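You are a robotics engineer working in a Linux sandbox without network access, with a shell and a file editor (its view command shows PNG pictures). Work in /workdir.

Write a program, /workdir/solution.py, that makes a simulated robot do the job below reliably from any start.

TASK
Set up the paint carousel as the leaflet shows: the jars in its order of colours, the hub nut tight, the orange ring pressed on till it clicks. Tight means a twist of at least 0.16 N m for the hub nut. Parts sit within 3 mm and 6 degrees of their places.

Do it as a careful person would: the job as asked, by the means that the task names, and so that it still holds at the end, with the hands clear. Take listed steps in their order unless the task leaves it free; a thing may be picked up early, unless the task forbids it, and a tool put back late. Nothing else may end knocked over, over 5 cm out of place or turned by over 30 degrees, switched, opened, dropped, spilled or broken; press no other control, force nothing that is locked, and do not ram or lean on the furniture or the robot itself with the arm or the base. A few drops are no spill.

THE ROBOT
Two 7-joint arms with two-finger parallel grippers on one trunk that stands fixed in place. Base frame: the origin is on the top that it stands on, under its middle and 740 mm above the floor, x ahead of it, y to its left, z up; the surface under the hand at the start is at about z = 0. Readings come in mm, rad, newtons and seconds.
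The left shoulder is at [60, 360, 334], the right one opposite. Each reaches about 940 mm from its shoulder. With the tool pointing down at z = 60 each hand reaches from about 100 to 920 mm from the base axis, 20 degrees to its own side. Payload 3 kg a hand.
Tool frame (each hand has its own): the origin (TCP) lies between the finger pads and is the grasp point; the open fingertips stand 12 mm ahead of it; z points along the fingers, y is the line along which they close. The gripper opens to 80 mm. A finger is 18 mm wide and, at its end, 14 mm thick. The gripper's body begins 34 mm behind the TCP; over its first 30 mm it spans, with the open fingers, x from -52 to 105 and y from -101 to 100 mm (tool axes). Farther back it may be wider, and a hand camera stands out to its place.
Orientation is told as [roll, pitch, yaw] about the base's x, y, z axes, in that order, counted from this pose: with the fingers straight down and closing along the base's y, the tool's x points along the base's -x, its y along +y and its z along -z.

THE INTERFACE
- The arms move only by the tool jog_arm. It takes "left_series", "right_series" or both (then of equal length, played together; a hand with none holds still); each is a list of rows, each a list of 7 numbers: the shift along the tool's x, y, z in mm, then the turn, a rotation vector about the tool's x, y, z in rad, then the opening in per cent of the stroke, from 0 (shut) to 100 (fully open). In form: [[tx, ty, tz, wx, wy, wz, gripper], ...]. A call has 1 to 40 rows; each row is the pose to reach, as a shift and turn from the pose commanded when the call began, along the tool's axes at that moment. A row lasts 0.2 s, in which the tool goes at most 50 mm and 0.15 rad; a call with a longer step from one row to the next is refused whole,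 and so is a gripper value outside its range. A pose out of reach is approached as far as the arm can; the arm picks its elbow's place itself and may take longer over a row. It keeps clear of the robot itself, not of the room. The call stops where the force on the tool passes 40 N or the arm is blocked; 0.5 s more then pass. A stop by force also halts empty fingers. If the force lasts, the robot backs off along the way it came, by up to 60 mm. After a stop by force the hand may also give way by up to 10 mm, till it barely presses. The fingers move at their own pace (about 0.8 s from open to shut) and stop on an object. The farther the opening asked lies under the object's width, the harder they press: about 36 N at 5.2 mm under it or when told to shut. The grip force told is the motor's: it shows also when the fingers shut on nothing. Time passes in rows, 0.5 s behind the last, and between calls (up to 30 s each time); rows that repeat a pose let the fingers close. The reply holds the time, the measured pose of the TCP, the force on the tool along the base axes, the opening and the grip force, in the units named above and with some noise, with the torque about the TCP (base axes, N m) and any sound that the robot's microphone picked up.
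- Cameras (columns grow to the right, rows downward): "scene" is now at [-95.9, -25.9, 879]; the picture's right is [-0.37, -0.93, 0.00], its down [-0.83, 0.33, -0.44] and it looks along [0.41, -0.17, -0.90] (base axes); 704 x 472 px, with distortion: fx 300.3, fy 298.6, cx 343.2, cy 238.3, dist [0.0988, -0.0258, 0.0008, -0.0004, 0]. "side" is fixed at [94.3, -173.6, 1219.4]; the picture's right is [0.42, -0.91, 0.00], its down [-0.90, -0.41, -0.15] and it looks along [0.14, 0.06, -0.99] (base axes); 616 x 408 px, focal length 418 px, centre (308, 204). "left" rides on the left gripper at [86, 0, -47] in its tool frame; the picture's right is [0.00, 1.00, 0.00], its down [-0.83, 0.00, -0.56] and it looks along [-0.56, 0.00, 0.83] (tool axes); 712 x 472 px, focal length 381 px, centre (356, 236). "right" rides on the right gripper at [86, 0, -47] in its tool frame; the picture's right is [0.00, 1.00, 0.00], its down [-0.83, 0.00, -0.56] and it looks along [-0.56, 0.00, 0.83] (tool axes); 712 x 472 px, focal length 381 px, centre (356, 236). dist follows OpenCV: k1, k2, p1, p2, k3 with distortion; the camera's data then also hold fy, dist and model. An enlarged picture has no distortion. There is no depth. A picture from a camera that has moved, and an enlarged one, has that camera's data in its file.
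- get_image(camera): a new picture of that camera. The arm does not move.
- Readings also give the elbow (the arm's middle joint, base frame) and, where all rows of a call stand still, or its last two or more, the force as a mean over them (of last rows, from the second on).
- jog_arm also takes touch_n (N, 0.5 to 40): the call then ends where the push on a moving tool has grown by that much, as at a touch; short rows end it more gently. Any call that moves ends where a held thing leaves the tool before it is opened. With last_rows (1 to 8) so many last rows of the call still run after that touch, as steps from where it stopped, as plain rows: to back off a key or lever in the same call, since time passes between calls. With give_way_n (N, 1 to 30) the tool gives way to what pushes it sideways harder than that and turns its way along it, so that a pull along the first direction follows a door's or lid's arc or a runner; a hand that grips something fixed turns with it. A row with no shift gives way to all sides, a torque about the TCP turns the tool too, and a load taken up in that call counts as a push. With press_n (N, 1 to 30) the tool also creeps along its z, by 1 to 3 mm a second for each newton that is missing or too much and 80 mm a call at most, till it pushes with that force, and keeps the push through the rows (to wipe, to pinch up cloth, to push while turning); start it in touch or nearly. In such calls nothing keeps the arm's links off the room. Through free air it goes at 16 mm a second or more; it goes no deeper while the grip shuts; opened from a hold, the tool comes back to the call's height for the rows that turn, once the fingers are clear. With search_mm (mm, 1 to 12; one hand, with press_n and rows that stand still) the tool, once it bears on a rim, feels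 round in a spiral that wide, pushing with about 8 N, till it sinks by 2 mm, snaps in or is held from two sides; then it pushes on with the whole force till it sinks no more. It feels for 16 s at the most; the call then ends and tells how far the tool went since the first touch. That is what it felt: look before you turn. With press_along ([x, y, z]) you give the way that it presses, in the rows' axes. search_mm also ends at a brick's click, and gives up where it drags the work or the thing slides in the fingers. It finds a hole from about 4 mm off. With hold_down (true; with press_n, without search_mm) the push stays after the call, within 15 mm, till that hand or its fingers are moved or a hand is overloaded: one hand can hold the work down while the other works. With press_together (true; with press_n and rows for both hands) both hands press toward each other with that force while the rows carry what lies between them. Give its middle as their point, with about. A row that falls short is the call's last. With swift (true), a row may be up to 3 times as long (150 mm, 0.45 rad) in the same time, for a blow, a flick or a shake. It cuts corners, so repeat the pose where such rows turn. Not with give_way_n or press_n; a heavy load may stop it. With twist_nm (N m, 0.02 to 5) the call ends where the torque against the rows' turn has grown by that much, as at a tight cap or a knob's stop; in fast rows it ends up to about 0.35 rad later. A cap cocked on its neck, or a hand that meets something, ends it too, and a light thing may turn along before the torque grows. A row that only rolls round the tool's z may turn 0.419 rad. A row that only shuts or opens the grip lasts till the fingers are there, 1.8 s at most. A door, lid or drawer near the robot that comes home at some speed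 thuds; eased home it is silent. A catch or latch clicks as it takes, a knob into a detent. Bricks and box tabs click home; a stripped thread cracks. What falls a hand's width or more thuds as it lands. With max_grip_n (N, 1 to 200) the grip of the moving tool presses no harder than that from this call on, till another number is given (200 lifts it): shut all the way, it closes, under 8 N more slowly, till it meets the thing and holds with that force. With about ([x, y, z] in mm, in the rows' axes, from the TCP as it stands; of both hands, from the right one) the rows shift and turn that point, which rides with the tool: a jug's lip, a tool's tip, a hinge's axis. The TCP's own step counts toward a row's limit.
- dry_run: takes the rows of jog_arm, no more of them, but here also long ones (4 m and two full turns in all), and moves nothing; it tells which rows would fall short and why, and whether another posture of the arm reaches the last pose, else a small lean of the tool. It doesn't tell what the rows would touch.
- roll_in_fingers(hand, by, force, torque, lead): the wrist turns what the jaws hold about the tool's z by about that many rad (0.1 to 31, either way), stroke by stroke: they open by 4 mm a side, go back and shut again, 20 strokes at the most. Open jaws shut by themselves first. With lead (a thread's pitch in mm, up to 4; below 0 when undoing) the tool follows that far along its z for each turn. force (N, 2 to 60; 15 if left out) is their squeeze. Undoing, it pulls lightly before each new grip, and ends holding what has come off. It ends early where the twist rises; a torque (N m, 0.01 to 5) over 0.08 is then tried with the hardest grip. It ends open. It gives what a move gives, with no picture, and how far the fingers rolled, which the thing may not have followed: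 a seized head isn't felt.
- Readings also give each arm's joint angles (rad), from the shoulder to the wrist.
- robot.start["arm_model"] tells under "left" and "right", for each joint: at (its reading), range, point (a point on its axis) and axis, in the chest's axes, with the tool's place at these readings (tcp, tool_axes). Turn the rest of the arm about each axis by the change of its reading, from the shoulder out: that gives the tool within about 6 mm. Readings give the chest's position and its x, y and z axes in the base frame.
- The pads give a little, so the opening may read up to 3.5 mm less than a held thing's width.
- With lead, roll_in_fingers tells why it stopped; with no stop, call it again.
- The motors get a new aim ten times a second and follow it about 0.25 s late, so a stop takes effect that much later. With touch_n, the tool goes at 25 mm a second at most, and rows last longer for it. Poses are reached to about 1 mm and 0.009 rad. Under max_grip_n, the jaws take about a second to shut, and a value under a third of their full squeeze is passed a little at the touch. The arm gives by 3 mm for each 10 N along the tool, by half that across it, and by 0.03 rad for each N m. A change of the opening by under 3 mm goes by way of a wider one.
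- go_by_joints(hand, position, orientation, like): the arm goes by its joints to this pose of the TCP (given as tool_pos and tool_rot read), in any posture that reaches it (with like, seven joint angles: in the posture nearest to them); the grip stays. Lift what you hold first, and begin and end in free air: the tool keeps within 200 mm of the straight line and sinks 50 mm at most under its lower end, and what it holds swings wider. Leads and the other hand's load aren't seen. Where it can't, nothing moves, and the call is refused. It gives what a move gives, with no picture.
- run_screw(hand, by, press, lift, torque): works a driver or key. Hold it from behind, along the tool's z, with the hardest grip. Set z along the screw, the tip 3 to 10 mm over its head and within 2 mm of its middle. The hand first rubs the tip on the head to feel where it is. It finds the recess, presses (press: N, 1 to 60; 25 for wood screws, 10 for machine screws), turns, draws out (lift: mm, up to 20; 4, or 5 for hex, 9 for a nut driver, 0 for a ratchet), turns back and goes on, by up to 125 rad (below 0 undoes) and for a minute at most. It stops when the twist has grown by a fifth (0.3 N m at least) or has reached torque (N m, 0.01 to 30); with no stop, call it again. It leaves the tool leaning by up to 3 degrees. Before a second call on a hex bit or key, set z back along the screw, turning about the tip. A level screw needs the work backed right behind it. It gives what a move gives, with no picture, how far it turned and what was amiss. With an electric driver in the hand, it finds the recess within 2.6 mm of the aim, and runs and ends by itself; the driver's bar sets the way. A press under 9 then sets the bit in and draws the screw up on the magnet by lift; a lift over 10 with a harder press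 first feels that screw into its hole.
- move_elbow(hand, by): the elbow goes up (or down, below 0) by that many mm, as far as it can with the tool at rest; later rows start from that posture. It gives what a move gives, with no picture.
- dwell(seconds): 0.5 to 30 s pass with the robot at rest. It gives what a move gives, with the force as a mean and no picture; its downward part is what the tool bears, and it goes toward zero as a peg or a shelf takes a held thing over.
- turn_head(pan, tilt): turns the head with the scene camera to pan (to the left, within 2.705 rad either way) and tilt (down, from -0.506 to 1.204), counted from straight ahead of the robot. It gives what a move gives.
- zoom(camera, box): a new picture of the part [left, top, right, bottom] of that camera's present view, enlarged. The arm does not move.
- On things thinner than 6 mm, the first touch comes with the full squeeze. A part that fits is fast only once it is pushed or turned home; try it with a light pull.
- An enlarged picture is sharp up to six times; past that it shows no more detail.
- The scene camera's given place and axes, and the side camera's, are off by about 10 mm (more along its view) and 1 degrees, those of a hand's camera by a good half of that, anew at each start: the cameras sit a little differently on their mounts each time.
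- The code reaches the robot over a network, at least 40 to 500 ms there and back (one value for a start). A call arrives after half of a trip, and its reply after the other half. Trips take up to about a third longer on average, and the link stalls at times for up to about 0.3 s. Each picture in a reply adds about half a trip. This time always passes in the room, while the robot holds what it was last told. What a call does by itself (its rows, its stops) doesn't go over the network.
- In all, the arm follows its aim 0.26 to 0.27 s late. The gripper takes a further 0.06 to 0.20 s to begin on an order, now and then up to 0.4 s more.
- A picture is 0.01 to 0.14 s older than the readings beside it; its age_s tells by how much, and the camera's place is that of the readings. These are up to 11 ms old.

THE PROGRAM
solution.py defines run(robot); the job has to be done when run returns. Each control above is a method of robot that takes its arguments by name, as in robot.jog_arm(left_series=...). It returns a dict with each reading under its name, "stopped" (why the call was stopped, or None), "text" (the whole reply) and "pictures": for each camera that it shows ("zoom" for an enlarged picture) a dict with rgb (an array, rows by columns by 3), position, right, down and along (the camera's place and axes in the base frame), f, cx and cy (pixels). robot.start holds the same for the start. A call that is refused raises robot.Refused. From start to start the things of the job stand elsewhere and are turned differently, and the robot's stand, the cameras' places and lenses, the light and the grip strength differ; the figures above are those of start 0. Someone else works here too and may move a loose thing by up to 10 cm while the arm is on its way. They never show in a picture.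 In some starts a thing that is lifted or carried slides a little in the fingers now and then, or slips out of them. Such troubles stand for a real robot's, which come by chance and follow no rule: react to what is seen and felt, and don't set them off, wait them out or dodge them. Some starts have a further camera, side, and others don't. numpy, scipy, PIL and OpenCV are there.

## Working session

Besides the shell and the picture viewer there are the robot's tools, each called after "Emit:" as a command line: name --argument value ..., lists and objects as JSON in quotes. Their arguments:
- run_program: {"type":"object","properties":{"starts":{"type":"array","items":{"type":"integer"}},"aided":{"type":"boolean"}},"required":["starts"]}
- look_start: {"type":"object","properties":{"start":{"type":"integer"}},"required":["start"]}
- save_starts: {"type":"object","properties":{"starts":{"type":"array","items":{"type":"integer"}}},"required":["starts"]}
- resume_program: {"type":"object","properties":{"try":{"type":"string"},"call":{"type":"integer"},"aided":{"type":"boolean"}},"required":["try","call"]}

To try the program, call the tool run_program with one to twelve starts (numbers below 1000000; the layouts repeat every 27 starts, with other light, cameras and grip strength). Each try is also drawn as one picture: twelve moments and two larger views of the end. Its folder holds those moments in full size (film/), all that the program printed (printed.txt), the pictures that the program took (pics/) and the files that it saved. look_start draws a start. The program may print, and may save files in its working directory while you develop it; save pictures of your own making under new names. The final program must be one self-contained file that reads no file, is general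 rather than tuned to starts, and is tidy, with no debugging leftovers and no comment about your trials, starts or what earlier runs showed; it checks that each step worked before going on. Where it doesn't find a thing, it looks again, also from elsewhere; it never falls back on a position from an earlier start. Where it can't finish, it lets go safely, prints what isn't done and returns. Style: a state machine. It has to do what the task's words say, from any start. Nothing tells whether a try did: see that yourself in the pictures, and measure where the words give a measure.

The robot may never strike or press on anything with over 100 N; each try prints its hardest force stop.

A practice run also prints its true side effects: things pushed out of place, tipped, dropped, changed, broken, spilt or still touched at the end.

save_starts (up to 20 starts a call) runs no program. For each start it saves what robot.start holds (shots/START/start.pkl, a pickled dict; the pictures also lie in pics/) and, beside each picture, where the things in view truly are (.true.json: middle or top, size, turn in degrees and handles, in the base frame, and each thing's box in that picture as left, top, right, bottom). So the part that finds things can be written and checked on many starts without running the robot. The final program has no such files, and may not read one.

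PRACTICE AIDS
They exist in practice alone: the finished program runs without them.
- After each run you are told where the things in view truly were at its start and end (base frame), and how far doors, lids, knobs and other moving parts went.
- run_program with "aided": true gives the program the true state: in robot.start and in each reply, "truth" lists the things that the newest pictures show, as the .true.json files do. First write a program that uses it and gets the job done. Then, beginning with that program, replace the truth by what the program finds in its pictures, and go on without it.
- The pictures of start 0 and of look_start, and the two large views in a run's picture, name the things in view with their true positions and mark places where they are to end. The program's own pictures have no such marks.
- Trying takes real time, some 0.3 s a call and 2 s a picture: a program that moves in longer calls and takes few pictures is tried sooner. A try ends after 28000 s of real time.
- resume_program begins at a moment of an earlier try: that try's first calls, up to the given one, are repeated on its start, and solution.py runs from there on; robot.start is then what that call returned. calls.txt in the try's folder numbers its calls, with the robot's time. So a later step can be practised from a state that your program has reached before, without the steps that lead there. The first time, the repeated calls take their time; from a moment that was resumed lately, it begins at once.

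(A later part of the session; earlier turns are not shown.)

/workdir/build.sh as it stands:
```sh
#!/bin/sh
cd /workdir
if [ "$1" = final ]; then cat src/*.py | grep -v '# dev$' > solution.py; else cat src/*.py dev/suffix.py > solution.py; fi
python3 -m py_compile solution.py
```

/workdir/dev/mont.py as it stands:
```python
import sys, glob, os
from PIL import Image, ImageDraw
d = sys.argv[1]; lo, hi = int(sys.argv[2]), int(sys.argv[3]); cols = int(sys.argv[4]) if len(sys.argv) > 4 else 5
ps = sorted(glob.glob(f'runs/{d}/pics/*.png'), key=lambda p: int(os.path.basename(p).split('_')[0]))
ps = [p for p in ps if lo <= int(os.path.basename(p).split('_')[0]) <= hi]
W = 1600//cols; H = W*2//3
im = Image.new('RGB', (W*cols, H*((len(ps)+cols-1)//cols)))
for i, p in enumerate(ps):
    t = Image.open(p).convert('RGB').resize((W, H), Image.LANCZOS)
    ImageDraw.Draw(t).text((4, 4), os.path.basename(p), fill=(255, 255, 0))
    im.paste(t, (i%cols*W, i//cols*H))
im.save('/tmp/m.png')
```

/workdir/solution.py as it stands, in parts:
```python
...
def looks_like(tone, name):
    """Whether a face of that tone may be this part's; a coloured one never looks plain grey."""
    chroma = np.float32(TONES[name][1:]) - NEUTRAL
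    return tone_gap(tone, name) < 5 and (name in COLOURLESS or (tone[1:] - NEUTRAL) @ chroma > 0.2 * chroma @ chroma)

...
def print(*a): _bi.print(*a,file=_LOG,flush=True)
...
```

```bash
cd /workdir && cat runs/044_start20/printed.txt | head -60; ls runs/044_start20/pics | tail -3
```

```text
(0, 0) -> [ 0.  -0.2  1.3] 0
(0, 2) -> [ 0.5 -0.4 -0.5] 4
      8.3 [0.1, 2.5] [-6.0, 18.0] [-2.0, -1.0, 7.0]
      8.1 [0.6, 1.8] [-8.0, 25.0] [-2.0, 2.0, 8.0]
      2.6 [0.5, -0.4] [-7.0, 0.0] [-1.0, -1.0, -0.0]
      -0.5 [0.5, -0.4] [-2.0, -22.0] [-2.0, 1.0, 6.0]
(0, -2) -> [2.1 1.7 8.5] 9
      8.9 [0.5, -2.4] [-15.0, -29.0] [1.0, 0.0, 7.0]
      8.8 [1.0, -1.9] [-21.0, -21.0] [0.0, -0.0, 4.0]
      8.9 [1.5, -1.2] [-27.0, -27.0] [-0.0, -1.0, 4.0]
      8.4 [3.3, 0.6] [11.0, -32.0] [-1.0, -1.0, 6.0]
      8.5 [3.5, 1.5] [21.0, -41.0] [-0.0, -2.0, 6.0]
      8.4 [3.2, 1.6] [15.0, -31.0] [0.0, -7.0, 9.0]
      8.4 [2.8, 1.9] [30.0, -49.0] [4.0, -12.0, 6.0]
      8.4 [2.5, 2.0] [17.0, -35.0] [2.0, -15.0, 9.0]
      8.5 [2.1, 1.7] [35.0, -52.0] [5.0, -20.0, 6.0]
(2, 0) -> [-0.4 -5.   7.4] 9
      9.6 [3.6, 0.3] [19.0, 16.0] [1.0, -1.0, 6.0]
      9.4 [3.3, -0.2] [17.0, 39.0] [1.0, 2.0, 7.0]
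      9.2 [2.5, -1.4] [15.0, 31.0] [-2.0, 2.0, 11.0]
      9.5 [2.4, -2.6] [23.0, 36.0] [-0.0, 1.0, 7.0]
      9.5 [1.1, -4.5] [9.0, 29.0] [-0.0, 1.0, 7.0]
      9.4 [1.0, -5.6] [18.0, 31.0] [-0.0, 2.0, 7.0]
      7.9 [-0.6, -7.7] [-3.0, -11.0] [-2.0, 2.0, 7.0]
      7.9 [-0.4, -6.8] [-4.0, -16.0] [-2.0, -1.0, 8.0]
      7.4 [-0.4, -5.0] [-1.0, -23.0] [0.0, -2.0, 8.0]
(-2, 0) -> [-0.9  2.1  0.8] 3
      7.6 [-1.4, -0.8] [-17.0, -29.0] [0.0, -1.0, 6.0]
      7.4 [-1.3, -0.1] [-15.0, -31.0] [1.0, -0.0, 7.0]
      0.8 [-0.9, 2.1] [-13.0, 13.0] [-1.0, -1.0, 2.0]
(2, 2) -> [ 0.6 -4.8  7.4] 9
      9.3 [3.3, 1.3] [9.0, 28.0] [-2.0, 0.0, 8.0]
      9.2 [3.4, 0.8] [18.0, 26.0] [-1.0, 1.0, 7.0]
      9.2 [3.4, -0.5] [16.0, 39.0] [0.0, 1.0, 6.0]
      9.1 [2.5, -2.4] [20.0, 33.0] [-1.0, 2.0, 7.0]
      8.9 [1.5, -3.2] [18.0, 25.0] [0.0, 2.0, 7.0]
      9.2 [0.9, -4.5] [15.0, 32.0] [0.0, 2.0, 8.0]
      7.7 [-0.6, -6.3] [-18.0, -17.0] [-1.0, 1.0, 9.0]
      7.7 [-0.3, -6.0] [-20.0, -20.0] [-1.0, -1.0, 6.0]
      7.4 [0.6, -4.8] [-21.0, -18.0] [-2.0, -1.0, 8.0]
(-2, -2) -> [0.1 1.8 0.8] 4
      7.5 [-1.3, -1.8] [-16.0, -14.0] [1.0, 3.0, 6.0]
      7.4 [-1.0, -1.6] [-14.0, -34.0] [-1.0, -0.0, 7.0]
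      7.4 [-0.6, -0.7] [-12.0, -28.0] [-1.0, -1.0, 7.0]
      0.8 [0.1, 1.8] [3.0, -20.0] [0.0, -0.0, 0.0]
(2, -2) -> [-0.3  1.8  5.5] 9
      9.5 [2.0, -1.7] [17.0, 28.0] [1.0, 2.0, 5.0]
      9.2 [1.9, -2.8] [20.0, 33.0] [0.0, 1.0, 6.0]
      9.2 [0.9, -4.1] [15.0, 28.0] [-2.0, 2.0, 11.0]
      7.5 [-0.4, -5.5] [-2.0, -20.0] [1.0, 0.0, 6.0]
      7.6 [-0.8, -4.7] [-7.0, -22.0] [0.0, -1.0, 7.0]
      7.5 [-0.6, -3.8] [-2.0, -29.0] [1.0, -1.0, 7.0]
      7.3 [-0.3, -1.7] [-11.0, -27.0] [-1.0, -1.0, 7.0]
      7.4 [0.1, -0.8] [-7.0, -27.0] [-1.0, -2.0, 7.0]
      5.5 [-0.3, 1.8] [3.0, 7.0] [0.0, 0.0, -0.0]
(-2, 2) -> [-1.1  2.4  0.8] 1
      0.8 [-1.1, 2.4] [-4.0, 26.0] [-0.0, -0.0, 8.0]
(0, 4) -> [-0.3 -4.6  7.4] 9
      9.7 [0.9, 4.1] [-19.0, 23.0] [1.0, -0.0, 5.0]
      9.5 [2.1, 3.1] [-24.0, 24.0] [-2.0, 0.0, 8.0]
185_right.png
315_right.json
315_right.png
```

```bash
cd /workdir && ./build.sh final && python3 -c "
import solution as S, numpy as np
print(S.looks_like(np.array([-0.09,-0.11,0.23]),'sponge'),S.looks_like(np.array([0.1,0,-0.56]),'sponge'),S.looks_like(np.array([-1,-0.11,0.23]),'black'),S.looks_like(np.array([-0.7,0.05,0.09]),'brown'))" && awk 'length>120' solution.py | wc -l && grep -n "print(\|# dev\|open(" solution.py | grep -v "arm.open\|def open" | cut -c1-140; python3 -m pyflakes solution.py 2>&1 | head; ls runs | sed 's/.*start//' | sort -n | uniq | tr '\n' ' '; ls shots | sort -n | tr '\n' ' '; cp solution.py dev/final_045.py
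```

```text
False True True True
0
1678:                print(f"{self.name or 'setting out'}: {trouble}")
1682:                print(f"{self.name}: {reason}")
2278:        print("Not done: " + ", ".join(waiting) if waiting else "All parts are in their places.")
python3.13: No module named pyflakes
0 1 2 3 4 5 6 7 8 9 11 14 15 16 17 18 19 20 21 22 23 27 28 29 30 31 32 33 34 35 36 37 38 50 54 56 58 65 81 87 89 90 91 92 93 94 110 111 113 116 118 120 135 139 142 146 0 1 2 3 4 5 6 7 8 9 10 11 12 13 
```

Emit:
run_program --starts '[24,25,26,203]'

```text
start 24: the program ran to its end; ended at 405 s after 286 calls; force stops 0; side effects: none; picture: runs/045_start24/film.png
truly, at the start (base frame, mm): thrust bearing middle [541.0, -195.0, 6.0], turned 122.0 degrees; turntable middle [255.0, -383.0, 16.0], turned -87.0 degrees; red paint jar middle [214.0, 114.0, 21.0], turned -96.0 degrees; orange paint jar middle [240.0, 463.0, 21.0], turned -157.0 degrees; yellow paint jar middle [473.0, -100.0, 21.0], turned -17.0 degrees; green paint jar middle [337.0, 439.0, 21.0], turned 110.0 degrees; teal paint jar middle [214.0, 50.0, 21.0], turned 73.0 degrees; blue paint jar middle [82.0, 79.0, 21.0], turned 124.0 degrees; purple paint jar middle [499.0, 263.0, 21.0], turned -166.0 degrees; pink paint jar middle [428.0, 264.0, 21.0], turned 113.0 degrees; brown paint jar middle [179.0, 408.0, 21.0], turned -71.0 degrees; black paint jar middle [322.0, 243.0, 21.0], turned -16.0 degrees; grey paint jar middle [289.0, 326.0, 21.0], turned 58.0 degrees; white paint jar middle [542.0, 106.0, 21.0], turned -106.0 degrees; rinse cup middle [532.0, -11.0, 28.0], turned 6.0 degrees; brush scrubber middle [451.0, 87.0, 24.0], turned -114.0 degrees
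truly, at the end (base frame, mm): thrust bearing middle [370.0, -10.0, 51.0], turned 167.0 degrees; turntable middle [370.0, -10.0, 73.0], turned -90.0 degrees; red paint jar middle [214.0, 114.0, 21.0], turned -96.0 degrees; orange paint jar middle [380.0, 540.0, 21.0], turned 173.0 degrees; yellow paint jar middle [459.0, 179.0, 21.0], turned 13.0 degrees; green paint jar middle [337.0, 439.0, 21.0], turned 110.0 degrees; teal paint jar middle [214.0, 50.0, 21.0], turned 73.0 degrees; blue paint jar middle [82.0, 79.0, 21.0], turned 124.0 degrees; purple paint jar middle [499.0, 263.0, 21.0], turned -166.0 degrees; pink paint jar middle [428.0, 264.0, 21.0], turned 113.0 degrees; brown paint jar middle [239.0, 364.0, 21.0], turned -75.0 degrees; black paint jar middle [322.0, 243.0, 21.0], turned -16.0 degrees; grey paint jar middle [289.0, 326.0, 21.0], turned 58.0 degrees; white paint jar middle [542.0, 106.0, 21.0], turned -106.0 degrees; rinse cup middle [580.0, 179.0, 28.0], turned 21.0 degrees; brush scrubber middle [380.0, 180.0, 24.0], turned -114.0 degrees
brown: it is no longer where it was
turntable: it is not seen between the fingers
turntable: it is not seen between the fingers
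turntable: there is no way to set it down
turntable: there is no way to set it down
turntable: there is no way to set it down
turntable: there is no way to set it down
turntable: there is no way to set it down
turntable: there is no way to set it down
turntable: there is no way to set it down
turntable: there is no way to set it down
turntable: there is no way to set it down
turntable: there is no way to set it down
turntable: there is no way to set it down
turntable: there is no way to set it down
turntable: there is no way to set it down
Not done: turntable, nut, red, orange, yellow, green, teal, blue, purple, pink, brown, black, grey, white, sponge, cup, scrubber, ring

start 25: the program ran to its end; ended at 1684 s after 1099 calls; force stops 0; side effects: none; picture: runs/045_start25/film.png
truly, at the start (base frame, mm): thrust bearing middle [133.0, -130.0, 6.0], turned -28.0 degrees; turntable middle [338.0, -448.0, 16.0], turned 74.0 degrees; red paint jar middle [411.0, 157.0, 21.0], turned 65.0 degrees; orange paint jar middle [65.0, 141.0, 21.0], turned -46.0 degrees; yellow paint jar middle [478.0, -28.0, 21.0], turned 43.0 degrees; green paint jar middle [420.0, 274.0, 21.0], turned 38.0 degrees; teal paint jar middle [130.0, 256.0, 21.0], turned -158.0 degrees; blue paint jar middle [515.0, 172.0, 21.0], turned 19.0 degrees; purple paint jar middle [457.0, 490.0, 21.0], turned -10.0 degrees; pink paint jar middle [230.0, 374.0, 21.0], turned 109.0 degrees; brown paint jar middle [316.0, 333.0, 21.0], turned 83.0 degrees; black paint jar middle [290.0, 491.0, 21.0], turned -18.0 degrees; grey paint jar middle [563.0, 283.0, 21.0], turned 75.0 degrees; white paint jar middle [324.0, 149.0, 21.0], turned 24.0 degrees; rinse cup middle [236.0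, -40.0, 28.0], turned -91.0 degrees; brush scrubber middle [535.0, 104.0, 24.0], turned 58.0 degrees
truly, at the end (base frame, mm): thrust bearing middle [370.0, -10.0, 51.0], turned -74.0 degrees; turntable middle [370.0, -10.0, 73.0], turned -90.0 degrees; red paint jar middle [282.0, -10.0, 83.0], turned 5.0 degrees; orange paint jar middle [294.0, -53.0, 83.0], turned -76.0 degrees; yellow paint jar middle [326.0, -86.0, 83.0], turned -17.0 degrees; green paint jar middle [370.0, -97.0, 83.0], turned 68.0 degrees; teal paint jar middle [414.0, -85.0, 83.0], turned 85.0 degrees; blue paint jar middle [447.0, -54.0, 83.0], turned -41.0 degrees; purple paint jar middle [459.0, -9.0, 83.0], turned -84.0 degrees; pink paint jar middle [446.0, 34.0, 83.0], turned 63.0 degrees; brown paint jar middle [414.0, 67.0, 83.0], turned -24.0 degrees; black paint jar middle [370.0, 78.0, 83.0], turned -17.0 degrees; grey paint jar middle [326.0, 67.0, 83.0], turned -45.0 degrees; white paint jar middle [294.0, 35.0, 83.0], turned -52.0 degrees; rinse cup middle [335.0, -185.0, 33.0], turned -140.0 degrees; brush scrubber middle [334.0, -186.0, 33.0], turned 59.0 degrees
bearing: the fingers did not close on it
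cup: the right arm was stopped: stopped in row 5 (right hand): the held thing left the tool; the commanded pose is now the measured one
teal: the right arm was stopped: stopped in row 5 (right hand): the held thing left the tool; the commanded pose is now the measured one
teal: the right arm was stopped: stopped in row 1 (right hand): the held thing left the tool; the commanded pose is now the measured one
pink: the right arm was stopped: stopped in row 5 (right hand): the held thing left the tool; the commanded pose is now the measured one
brown: the right arm was stopped: stopped in row 5 (right hand): the held thing left the tool; the commanded pose is now the measured one
brown: the right arm was stopped: stopped in row 15 (right hand): the held thing left the tool; the commanded pose is now the measured one
All parts are in their places.

start 26: the program ran to its end; ended at 1431 s after 899 calls; force stops 0; side effects: none; picture: runs/045_start26/film.png
truly, at the start (base frame, mm): thrust bearing middle [504.0, -228.0, 6.0], turned 42.0 degrees; turntable middle [457.0, -590.0, 16.0], turned -69.0 degrees; red paint jar middle [84.0, 82.0, 21.0], turned -67.0 degrees; orange paint jar middle [561.0, 223.0, 21.0], turned -12.0 degrees; yellow paint jar middle [163.0, -248.0, 21.0], turned 170.0 degrees; green paint jar middle [284.0, 382.0, 21.0], turned -170.0 degrees; teal paint jar middle [266.0, 128.0, 21.0], turned 138.0 degrees; blue paint jar middle [484.0, 95.0, 21.0], turned 50.0 degrees; purple paint jar middle [532.0, -131.0, 21.0], turned -128.0 degrees; pink paint jar middle [330.0, 56.0, 21.0], turned 53.0 degrees; brown paint jar middle [347.0, 304.0, 21.0], turned -144.0 degrees; black paint jar middle [446.0, 202.0, 21.0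], turned 48.0 degrees; grey paint jar middle [218.0, -183.0, 21.0], turned -110.0 degrees; white paint jar middle [224.0, -86.0, 21.0], turned -60.0 degrees; rinse cup middle [350.0, 172.0, 28.0], turned 100.0 degrees; brush scrubber middle [531.0, -53.0, 24.0], turned 27.0 degrees
truly, at the end (base frame, mm): thrust bearing middle [370.0, -110.0, 51.0], turned 80.0 degrees; turntable middle [370.0, -110.0, 73.0], turned -90.0 degrees; red paint jar middle [282.0, -111.0, 83.0], turned -128.0 degrees; orange paint jar middle [293.0, -154.0, 83.0], turned -44.0 degrees; yellow paint jar middle [325.0, -187.0, 83.0], turned -91.0 degrees; green paint jar middle [369.0, -198.0, 83.0], turned 54.0 degrees; teal paint jar middle [414.0, -187.0, 83.0], turned 94.0 degrees; blue paint jar middle [447.0, -155.0, 83.0], turned -56.0 degrees; purple paint jar middle [458.0, -111.0, 83.0], turned 141.0 degrees; pink paint jar middle [446.0, -67.0, 83.0], turned 83.0 degrees; brown paint jar middle [415.0, -35.0, 83.0], turned -128.0 degrees; black paint jar middle [371.0, -23.0, 83.0], turned 48.0 degrees; grey paint jar middle [327.0, -35.0, 83.0], turned -110.0 degrees; white paint jar middle [294.0, -65.0, 83.0], turned -45.0 degrees; rinse cup middle [335.0, -285.0, 33.0], turned -49.0 degrees; brush scrubber middle [334.0, -285.0, 33.0], turned 43.0 degrees
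bearing: it is no longer where it was
yellow: it is no longer where it was
brown: the left arm fell short of its aim
All parts are in their places.

start 203: the program ran to its end; ended at 1415 s after 892 calls; force stops 0; side effects: none; picture: runs/045_start203/film.png
truly, at the start (base frame, mm): thrust bearing middle [132.0, -221.0, 6.0], turned -65.0 degrees; turntable middle [353.0, -546.0, 16.0], turned 141.0 degrees; red paint jar middle [496.0, 142.0, 21.0], turned -174.0 degrees; orange paint jar middle [251.0, 152.0, 21.0], turned -27.0 degrees; yellow paint jar middle [209.0, -30.0, 21.0], turned 178.0 degrees; green paint jar middle [556.0, 358.0, 21.0], turned 70.0 degrees; teal paint jar middle [232.0, 334.0, 21.0], turned 139.0 degrees; blue paint jar middle [428.0, 32.0, 21.0], turned -62.0 degrees; purple paint jar middle [572.0, 179.0, 21.0], turned -114.0 degrees; pink paint jar middle [363.0, 263.0, 21.0], turned 165.0 degrees; brown paint jar middle [344.0, 176.0, 21.0], turned -115.0 degrees; black paint jar middle [410.0, 174.0, 21.0], turned 97.0 degrees; grey paint jar middle [292.0, 261.0, 21.0], turned -133.0 degrees; white paint jar middle [488.0, 373.0, 21.0], turned -98.0 degrees; rinse cup middle [517.0, 9.0, 28.0], turned 160.0 degrees; brush scrubber middle [363.0, 76.0, 24.0], turned 104.0 degrees
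truly, at the end (base frame, mm): thrust bearing middle [370.0, -110.0, 51.0], turned -50.0 degrees; turntable middle [370.0, -110.0, 73.0], turned -89.0 degrees; red paint jar middle [283.0, -111.0, 83.0], turned -174.0 degrees; orange paint jar middle [295.0, -155.0, 83.0], turned -56.0 degrees; yellow paint jar middle [328.0, -187.0, 83.0], turned -166.0 degrees; green paint jar middle [371.0, -197.0, 83.0], turned -80.0 degrees; teal paint jar middle [416.0, -186.0, 83.0], turned 28.0 degrees; blue paint jar middle [447.0, -153.0, 83.0], turned 119.0 degrees; purple paint jar middle [457.0, -109.0, 83.0], turned -158.0 degrees; pink paint jar middle [445.0, -64.0, 83.0], turned 62.0 degrees; brown paint jar middle [412.0, -34.0, 83.0], turned -128.0 degrees; black paint jar middle [368.0, -22.0, 83.0], turned 143.0 degrees; grey paint jar middle [325.0, -35.0, 83.0], turned 101.0 degrees; white paint jar middle [293.0, -67.0, 83.0], turned -172.0 degrees; rinse cup middle [335.0, -285.0, 33.0], turned 53.0 degrees; brush scrubber middle [335.0, -284.0, 33.0], turned 70.0 degrees
turntable: it is no longer where it was
teal: the right arm was stopped: stopped in row 2 (right hand): the held thing left the tool; the commanded pose is now the measured one
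purple: the left arm was stopped: stopped in row 13 (left hand): the held thing left the tool; the commanded pose is now the measured one
grey: the right arm was stopped: stopped in row 12 (right hand): the held thing left the tool; the commanded pose is now the measured one
grey: the right arm was stopped: stopped in row 5 (right hand): the held thing left the tool; the commanded pose is now the measured one
sponge: it does not go into its place
sponge: it does not go into its place
scrubber: it is not seen in its place
All parts are in their places.
```

```bash
cd /workdir && ls runs/045_start24/pics/*.png | tail -6; python3 dev/picpose.py 045_start24 225 290; python3 dev/mont.py 045_start24 235 290 2; cat dev/picpose.py dev/rimcheck.py | head -60; grep -n "class View" -A50 src/d_vision.py | head -90; grep -n "def fit_pose" -A45 src/d_vision.py
```

```text
runs/045_start24/pics/230_left.png
runs/045_start24/pics/236_left.png
runs/045_start24/pics/249_left.png
runs/045_start24/pics/255_left.png
runs/045_start24/pics/258_left.png
runs/045_start24/pics/260_left.png
227 left [450.09  86.67  46.17] [0.005, 0.001, -1.569] r 476 az -0.61 twist -0.17
230 left [378.57 178.19 107.21] [-0.001, -0.0, -1.569] r 367 az -0.52 twist -0.27
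236 left [379.18 178.49 107.81] [-0.001, -0.0, -1.569] r 367 az -0.52 twist -0.27
249 left [ 252.48 -383.85   85.63] [0.003, -0.003, -2.296] r 768 az -1.32 twist -0.19
255 left [ 253.3  -383.17   22.42] [-0.003, 0.002, -2.296] r 768 az -1.32 twist -0.19
258 left [368.13 -10.86 139.23] [-0.01, -0.006, -2.36] r 482 az -0.88 twist -0.70
260 left [369.45 -10.82 142.18] [-0.001, 0.004, -2.35] r 483 az -0.88 twist -0.69
import json
exec(open('/workdir/dev/lib.py').read())
def tool_of(js):
    C=np.array([js['right'],js['down'],js['along']]).T
    T=np.array([[0,1,0],np.cross(CAMERA_AIM,[0,1,0]),CAMERA_AIM]).T
    U,_,V=np.linalg.svd(C@T.T); R=U@V
    return Pose(np.array(js['position'])-R@CAMERA_PLACE,R)
class R0: start={}
ARMS={s:Arm(R0,s) for s in('left','right')}
if __name__=='__main__':
    run,lo,hi=sys.argv[1],int(sys.argv[2]),int(sys.argv[3])
    for f in sorted(glob.glob(f'runs/{run}/pics/*t.json'),key=lambda p:int(os.path.basename(p).split('_')[0])):
        n,h=os.path.basename(f)[:-5].split('_')
        if lo<=int(n)<=hi:
            t=tool_of(json.load(open(f))); a=ARMS[h]; p=a.polar(t)
            print(n,h,t.p,tool_angles(t.R).round(3).tolist(),'r %.0f az %.2f twist %.2f'%(p[0],p[1],p[5]-a.WRIST_MIDDLE*a.sign))
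exec(open('/workdir/dev/picpose.py').read().split("if __name__")[0])
import builtins; pr=builtins.print; print=lambda *a:pr(*a[1:],end=' => ') if a[0]=='   rim' else None
for arg in sys.argv[1:]:
    run,x,y=arg.split(','); d=f'runs/{run}/pics/'; le=lenses(); base=Pose([float(x),float(y),0])
    P=sorted((int(n),h) for n,h in (os.path.basename(p)[:-4].split('_') for p in glob.glob(d+'*t.png')) if int(n))
    J={p:json.load(open(f'{d}{p[0]:03d}_{p[1]}.json')) for p in P}
    def V(n,h,op=80):
        js=dict(J[n,h]); js['rgb']=np.array(Image.open(f'{d}{n:03d}_{h}.png').convert('RGB'))
        return View(js,tool_of(js),op,le[h])
    B={h:fit_mount([V(*p) for p in P if p[1]==h and p in P[:10]],le[h],base,ROBOT).pose for h in le}
    j=Job(R0); r=j.room
    ver=[p for p in P if norm(tool_of(J[p]).p-(base*PLACES['sponge']).p-85*UP)<16][-1]
    last=[p for p in P if p[0]<1112][-2:]
    for tag,ps,steps in(('verify',[ver],STEPS[:16]),('inspect',last,STEPS)):
        r.base=B[ps[0][1]]; r.mounted=set()
        for n in steps: r.parts[n]=r.place_of(n); r.mounted.add(n)
        pl=r.place_of('sponge'); pr(run,tag,ps[0],end=' '); pr(rides_on_rim([V(*p,48 if tag=='verify' else 80) for p in ps],pl,j.near(pl.p,['sponge'])))
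25:class View:
26-    """One picture of a hand's camera. Colours are `tones`: logarithms, relative to the table,
27-    of (green, red / green, blue / green)."""
28-
29-    def __init__(self, picture, tool, opening, lens):
30-        axes = np.array([picture["right"], picture["down"], picture["along"]], float).T
31-        self.nominal = Pose(tool.world(CAMERA_PLACE), Rotation.from_matrix(axes).as_matrix())
32-        self.tool, self.lens = tool, lens
33-        self.fingers = Body(finger_shape(opening), tool)
34-        self.focus, self.centre = picture["f"], np.array([picture["cx"], picture["cy"]]) - 0.5
35-        self.image = cv2.GaussianBlur(picture["rgb"].astype(np.float32), (0, 0), 0.7)
36-        self.size = np.array(self.image.shape[1::-1])
37-        self.clear = 1 - self.cover([self.fingers], 6)
38-        self.tones = self.measure_tones()
39-        chroma = norm(self.tones[..., 1:] / np.float32([0.06, 0.07]))
40-        self.table = np.clip(2 - chroma, 0, 1) * np.clip(5 + 5 * self.tones[..., 0], 0, 1)
41-
42-    def measure_tones(self):
43-        red, green, blue = cv2.split(np.log(self.image + 6))
44-        tones = cv2.merge([green, red - green, blue - green])
45-        sample = tones[::4, ::4][self.clear[::4, ::4] > 0]
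46-        if self.lens.table is None:
47-            self.lens.table = self.commonest_warm_tone(sample)
48-        like = sample[norm(sample[:, 1:] - self.lens.table[1:]) < 0.05]
49-        if len(like) > 0.03 * len(sample):
50-            self.lens.table = np.float32([np.percentile(like[:, 0], 60), *self.lens.table[1:]])
51-        return tones - self.lens.table
52-
53-    @staticmethod
54-    def commonest_warm_tone(sample):
55-        bright = sample[sample[:, 0] > np.percentile(sample[:, 0], 70) - 0.35]
56-        warmth = bright[:, 1] - bright[:, 2]
57-        guesses = bright[warmth >= np.percentile(warmth, 40)][::50]
58-        support = [(norm(bright[::5, 1:] - guess[1:]) < 0.03).sum() for guess in guesses]
59-        return np.median(bright[norm(bright[:, 1:] - guesses[np.argmax(support), 1:]) < 0.05], 0)
60-
61-    @property
62-    def camera(self):
63-        return self.nominal * self.lens.mount
64-
65-    def project(self, points):
66-        d = self.camera.local(points)
67-        return d[..., :2] / np.maximum(d[..., 2:], 1) * self.focus + self.centre
68-
69-    def on_level(self, pixels, z):
70-        camera, pixels = self.camera, np.asarray(pixels, float)
71-        rays = np.concatenate([(pixels - self.centre) / self.focus, np.ones_like(pixels[..., :1])], -1)
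72-        rays = rays @ camera.R.T
73-        return camera.p + rays * (z - camera.p[2]) / np.minimum(rays[..., 2:], -0.05)
74-
75-    def scale(self, point):
162:def fit_pose(views, shape, pose, freedoms, reaches=(4, 2, 1), blockers=(), about=None):
163-    """Moves a shape along those freedoms (x, y, z, turns about them; in the frame `about`,
164-    else level at its middle) until its edges lie on the pictures' edges."""
165-    select = np.eye(6)[list(freedoms)]
166-    for reach in reaches:
167-        matches = [m for m in (gather_edges(v, shape, pose, reach, blockers) for v in views) if m]
168-        if not matches:
169-            return Fit(pose, 0.0, 0)
170-        frame, start = about or Pose(Body(shape, pose).middle), pose
171-
172-        def gaps(x):
173-            return np.append(softened(edge_gaps(matches, nudged(start, x @ select, frame)), reach / 4), 0.05 * x)
174-
175-        x = least_squares(gaps, np.zeros(len(select)), max_nfev=8).x
176-        pose = nudged(start, x @ select, frame)
177-    return edge_quality(matches, pose)
178-
179-
180-def fit_mount(views, lens, base, blockers=()):
181-    """Fits a camera's mount and the base's pose together to that camera's pictures of the base."""
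182-    plate = Shape([BASE.solids[0]])
183-    stages = [(plate, reach) for reach in (22, 14, 8)] + [(BASE, reach) for reach in (4, 3, 2, 1.5, 1, 1)]
184-    mount, spin = np.zeros(6), np.eye(6)[list(SLIDE_AND_SPIN)]
185-    for shape, reach in stages:
186-        start = base
187-        hiding = [Body(Shape(BASE.solids[1:]), base), *blockers] if shape is plate else blockers
188-        matches = [gather_edges(v, shape, base, reach, hiding, v.table if shape is plate else None)
189-                   for v in views]
190-        matches = [m for m in matches if m]
191-        if not matches:
192-            return Fit(base, 0.0, 0)
193-
194-        def gaps(x):
195-            lens.mount = Pose(x[:3], turned(x[3:6] / 500))
196-            pose = nudged(start, x[6:] @ spin, Pose(start.p))
197-            return np.append(softened(edge_gaps(matches, pose), reach / 4), reach * x[:6] / MOUNT_PLAY)
198-
199-        x = least_squares(gaps, np.append(mount, [0, 0, 0]), max_nfev=12).x
200-        gaps(x)
201-        mount, base = x[:6], nudged(start, x[6:] @ spin, Pose(start.p))
202-    return edge_quality(matches, base)
```

View /tmp/m.png

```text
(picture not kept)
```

```bash
cd /workdir && for f in runs/0[34]*/log.txt; do awk -v f=$f '/^ALIGN turntable/{a=1} a&&/slid/{print f,$0;a=0}' $f; done | cut -c6-100 | sort -k3 | head -50
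```

```text
042_start20/log.txt    slid 0.56 0.60 0.60 0.60 0.55
032_start92/log.txt    slid 0.61 0.62 0.62 0.59 0.46
037_start139/log.txt    slid 0.65 0.64 0.63 0.67 0.43
036_start111/log.txt    slid 0.65 0.64 0.66 0.65 0.64
036_start110/log.txt    slid 0.66 0.68 0.24 0.69 0.32
033_start89/log.txt    slid 0.66 0.71 0.18 0.74 0.31
038_start89/log.txt    slid 0.68 0.74 0.69 0.71 0.76
032_start81/log.txt    slid 0.69 0.66 0.68 0.69 0.70
039_start139/log.txt    slid 0.69 0.69 0.71 0.72 0.66
033_start93/log.txt    slid 0.70 0.71 0.24 0.66 0.28
032_start93/log.txt    slid 0.72 0.72 0.24 0.80 0.30
037_start146/log.txt    slid 0.72 0.72 0.74 0.62 0.64
033_start91/log.txt    slid 0.72 0.74 0.75 0.77 0.81
038_start120/log.txt    slid 0.74 0.75 0.44 0.81 0.30
031_start56/log.txt    slid 0.75 0.80 0.72 0.75 0.80
037_start142/log.txt    slid 0.76 0.75 0.75 0.75 0.52
038_start118/log.txt    slid 0.78 0.78 0.24 0.80 0.23
039_start146/log.txt    slid 0.79 0.79 0.83 0.83 0.75
030_start1/log.txt    slid 0.80 0.80 0.17 0.76 0.51
032_start91/log.txt    slid 0.81 0.83 0.86 0.86 0.68
030_start7/log.txt    slid 0.83 0.82 0.87 0.86 0.53
030_start0/log.txt    slid 0.83 0.83 0.22 0.79 0.28
038_start116/log.txt    slid 0.84 0.79 0.16 0.80 0.50
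036_start113/log.txt    slid 0.84 0.84 0.82 0.86 0.63
033_start94/log.txt    slid 0.86 0.80 0.33 0.83 0.26
036_start116/log.txt    slid 0.87 0.87 0.87 0.91 0.85
037_start135/log.txt    slid 0.88 0.88 0.84 0.82 0.86
030_start8/log.txt    slid 0.88 0.94 0.21 0.83 0.63
```

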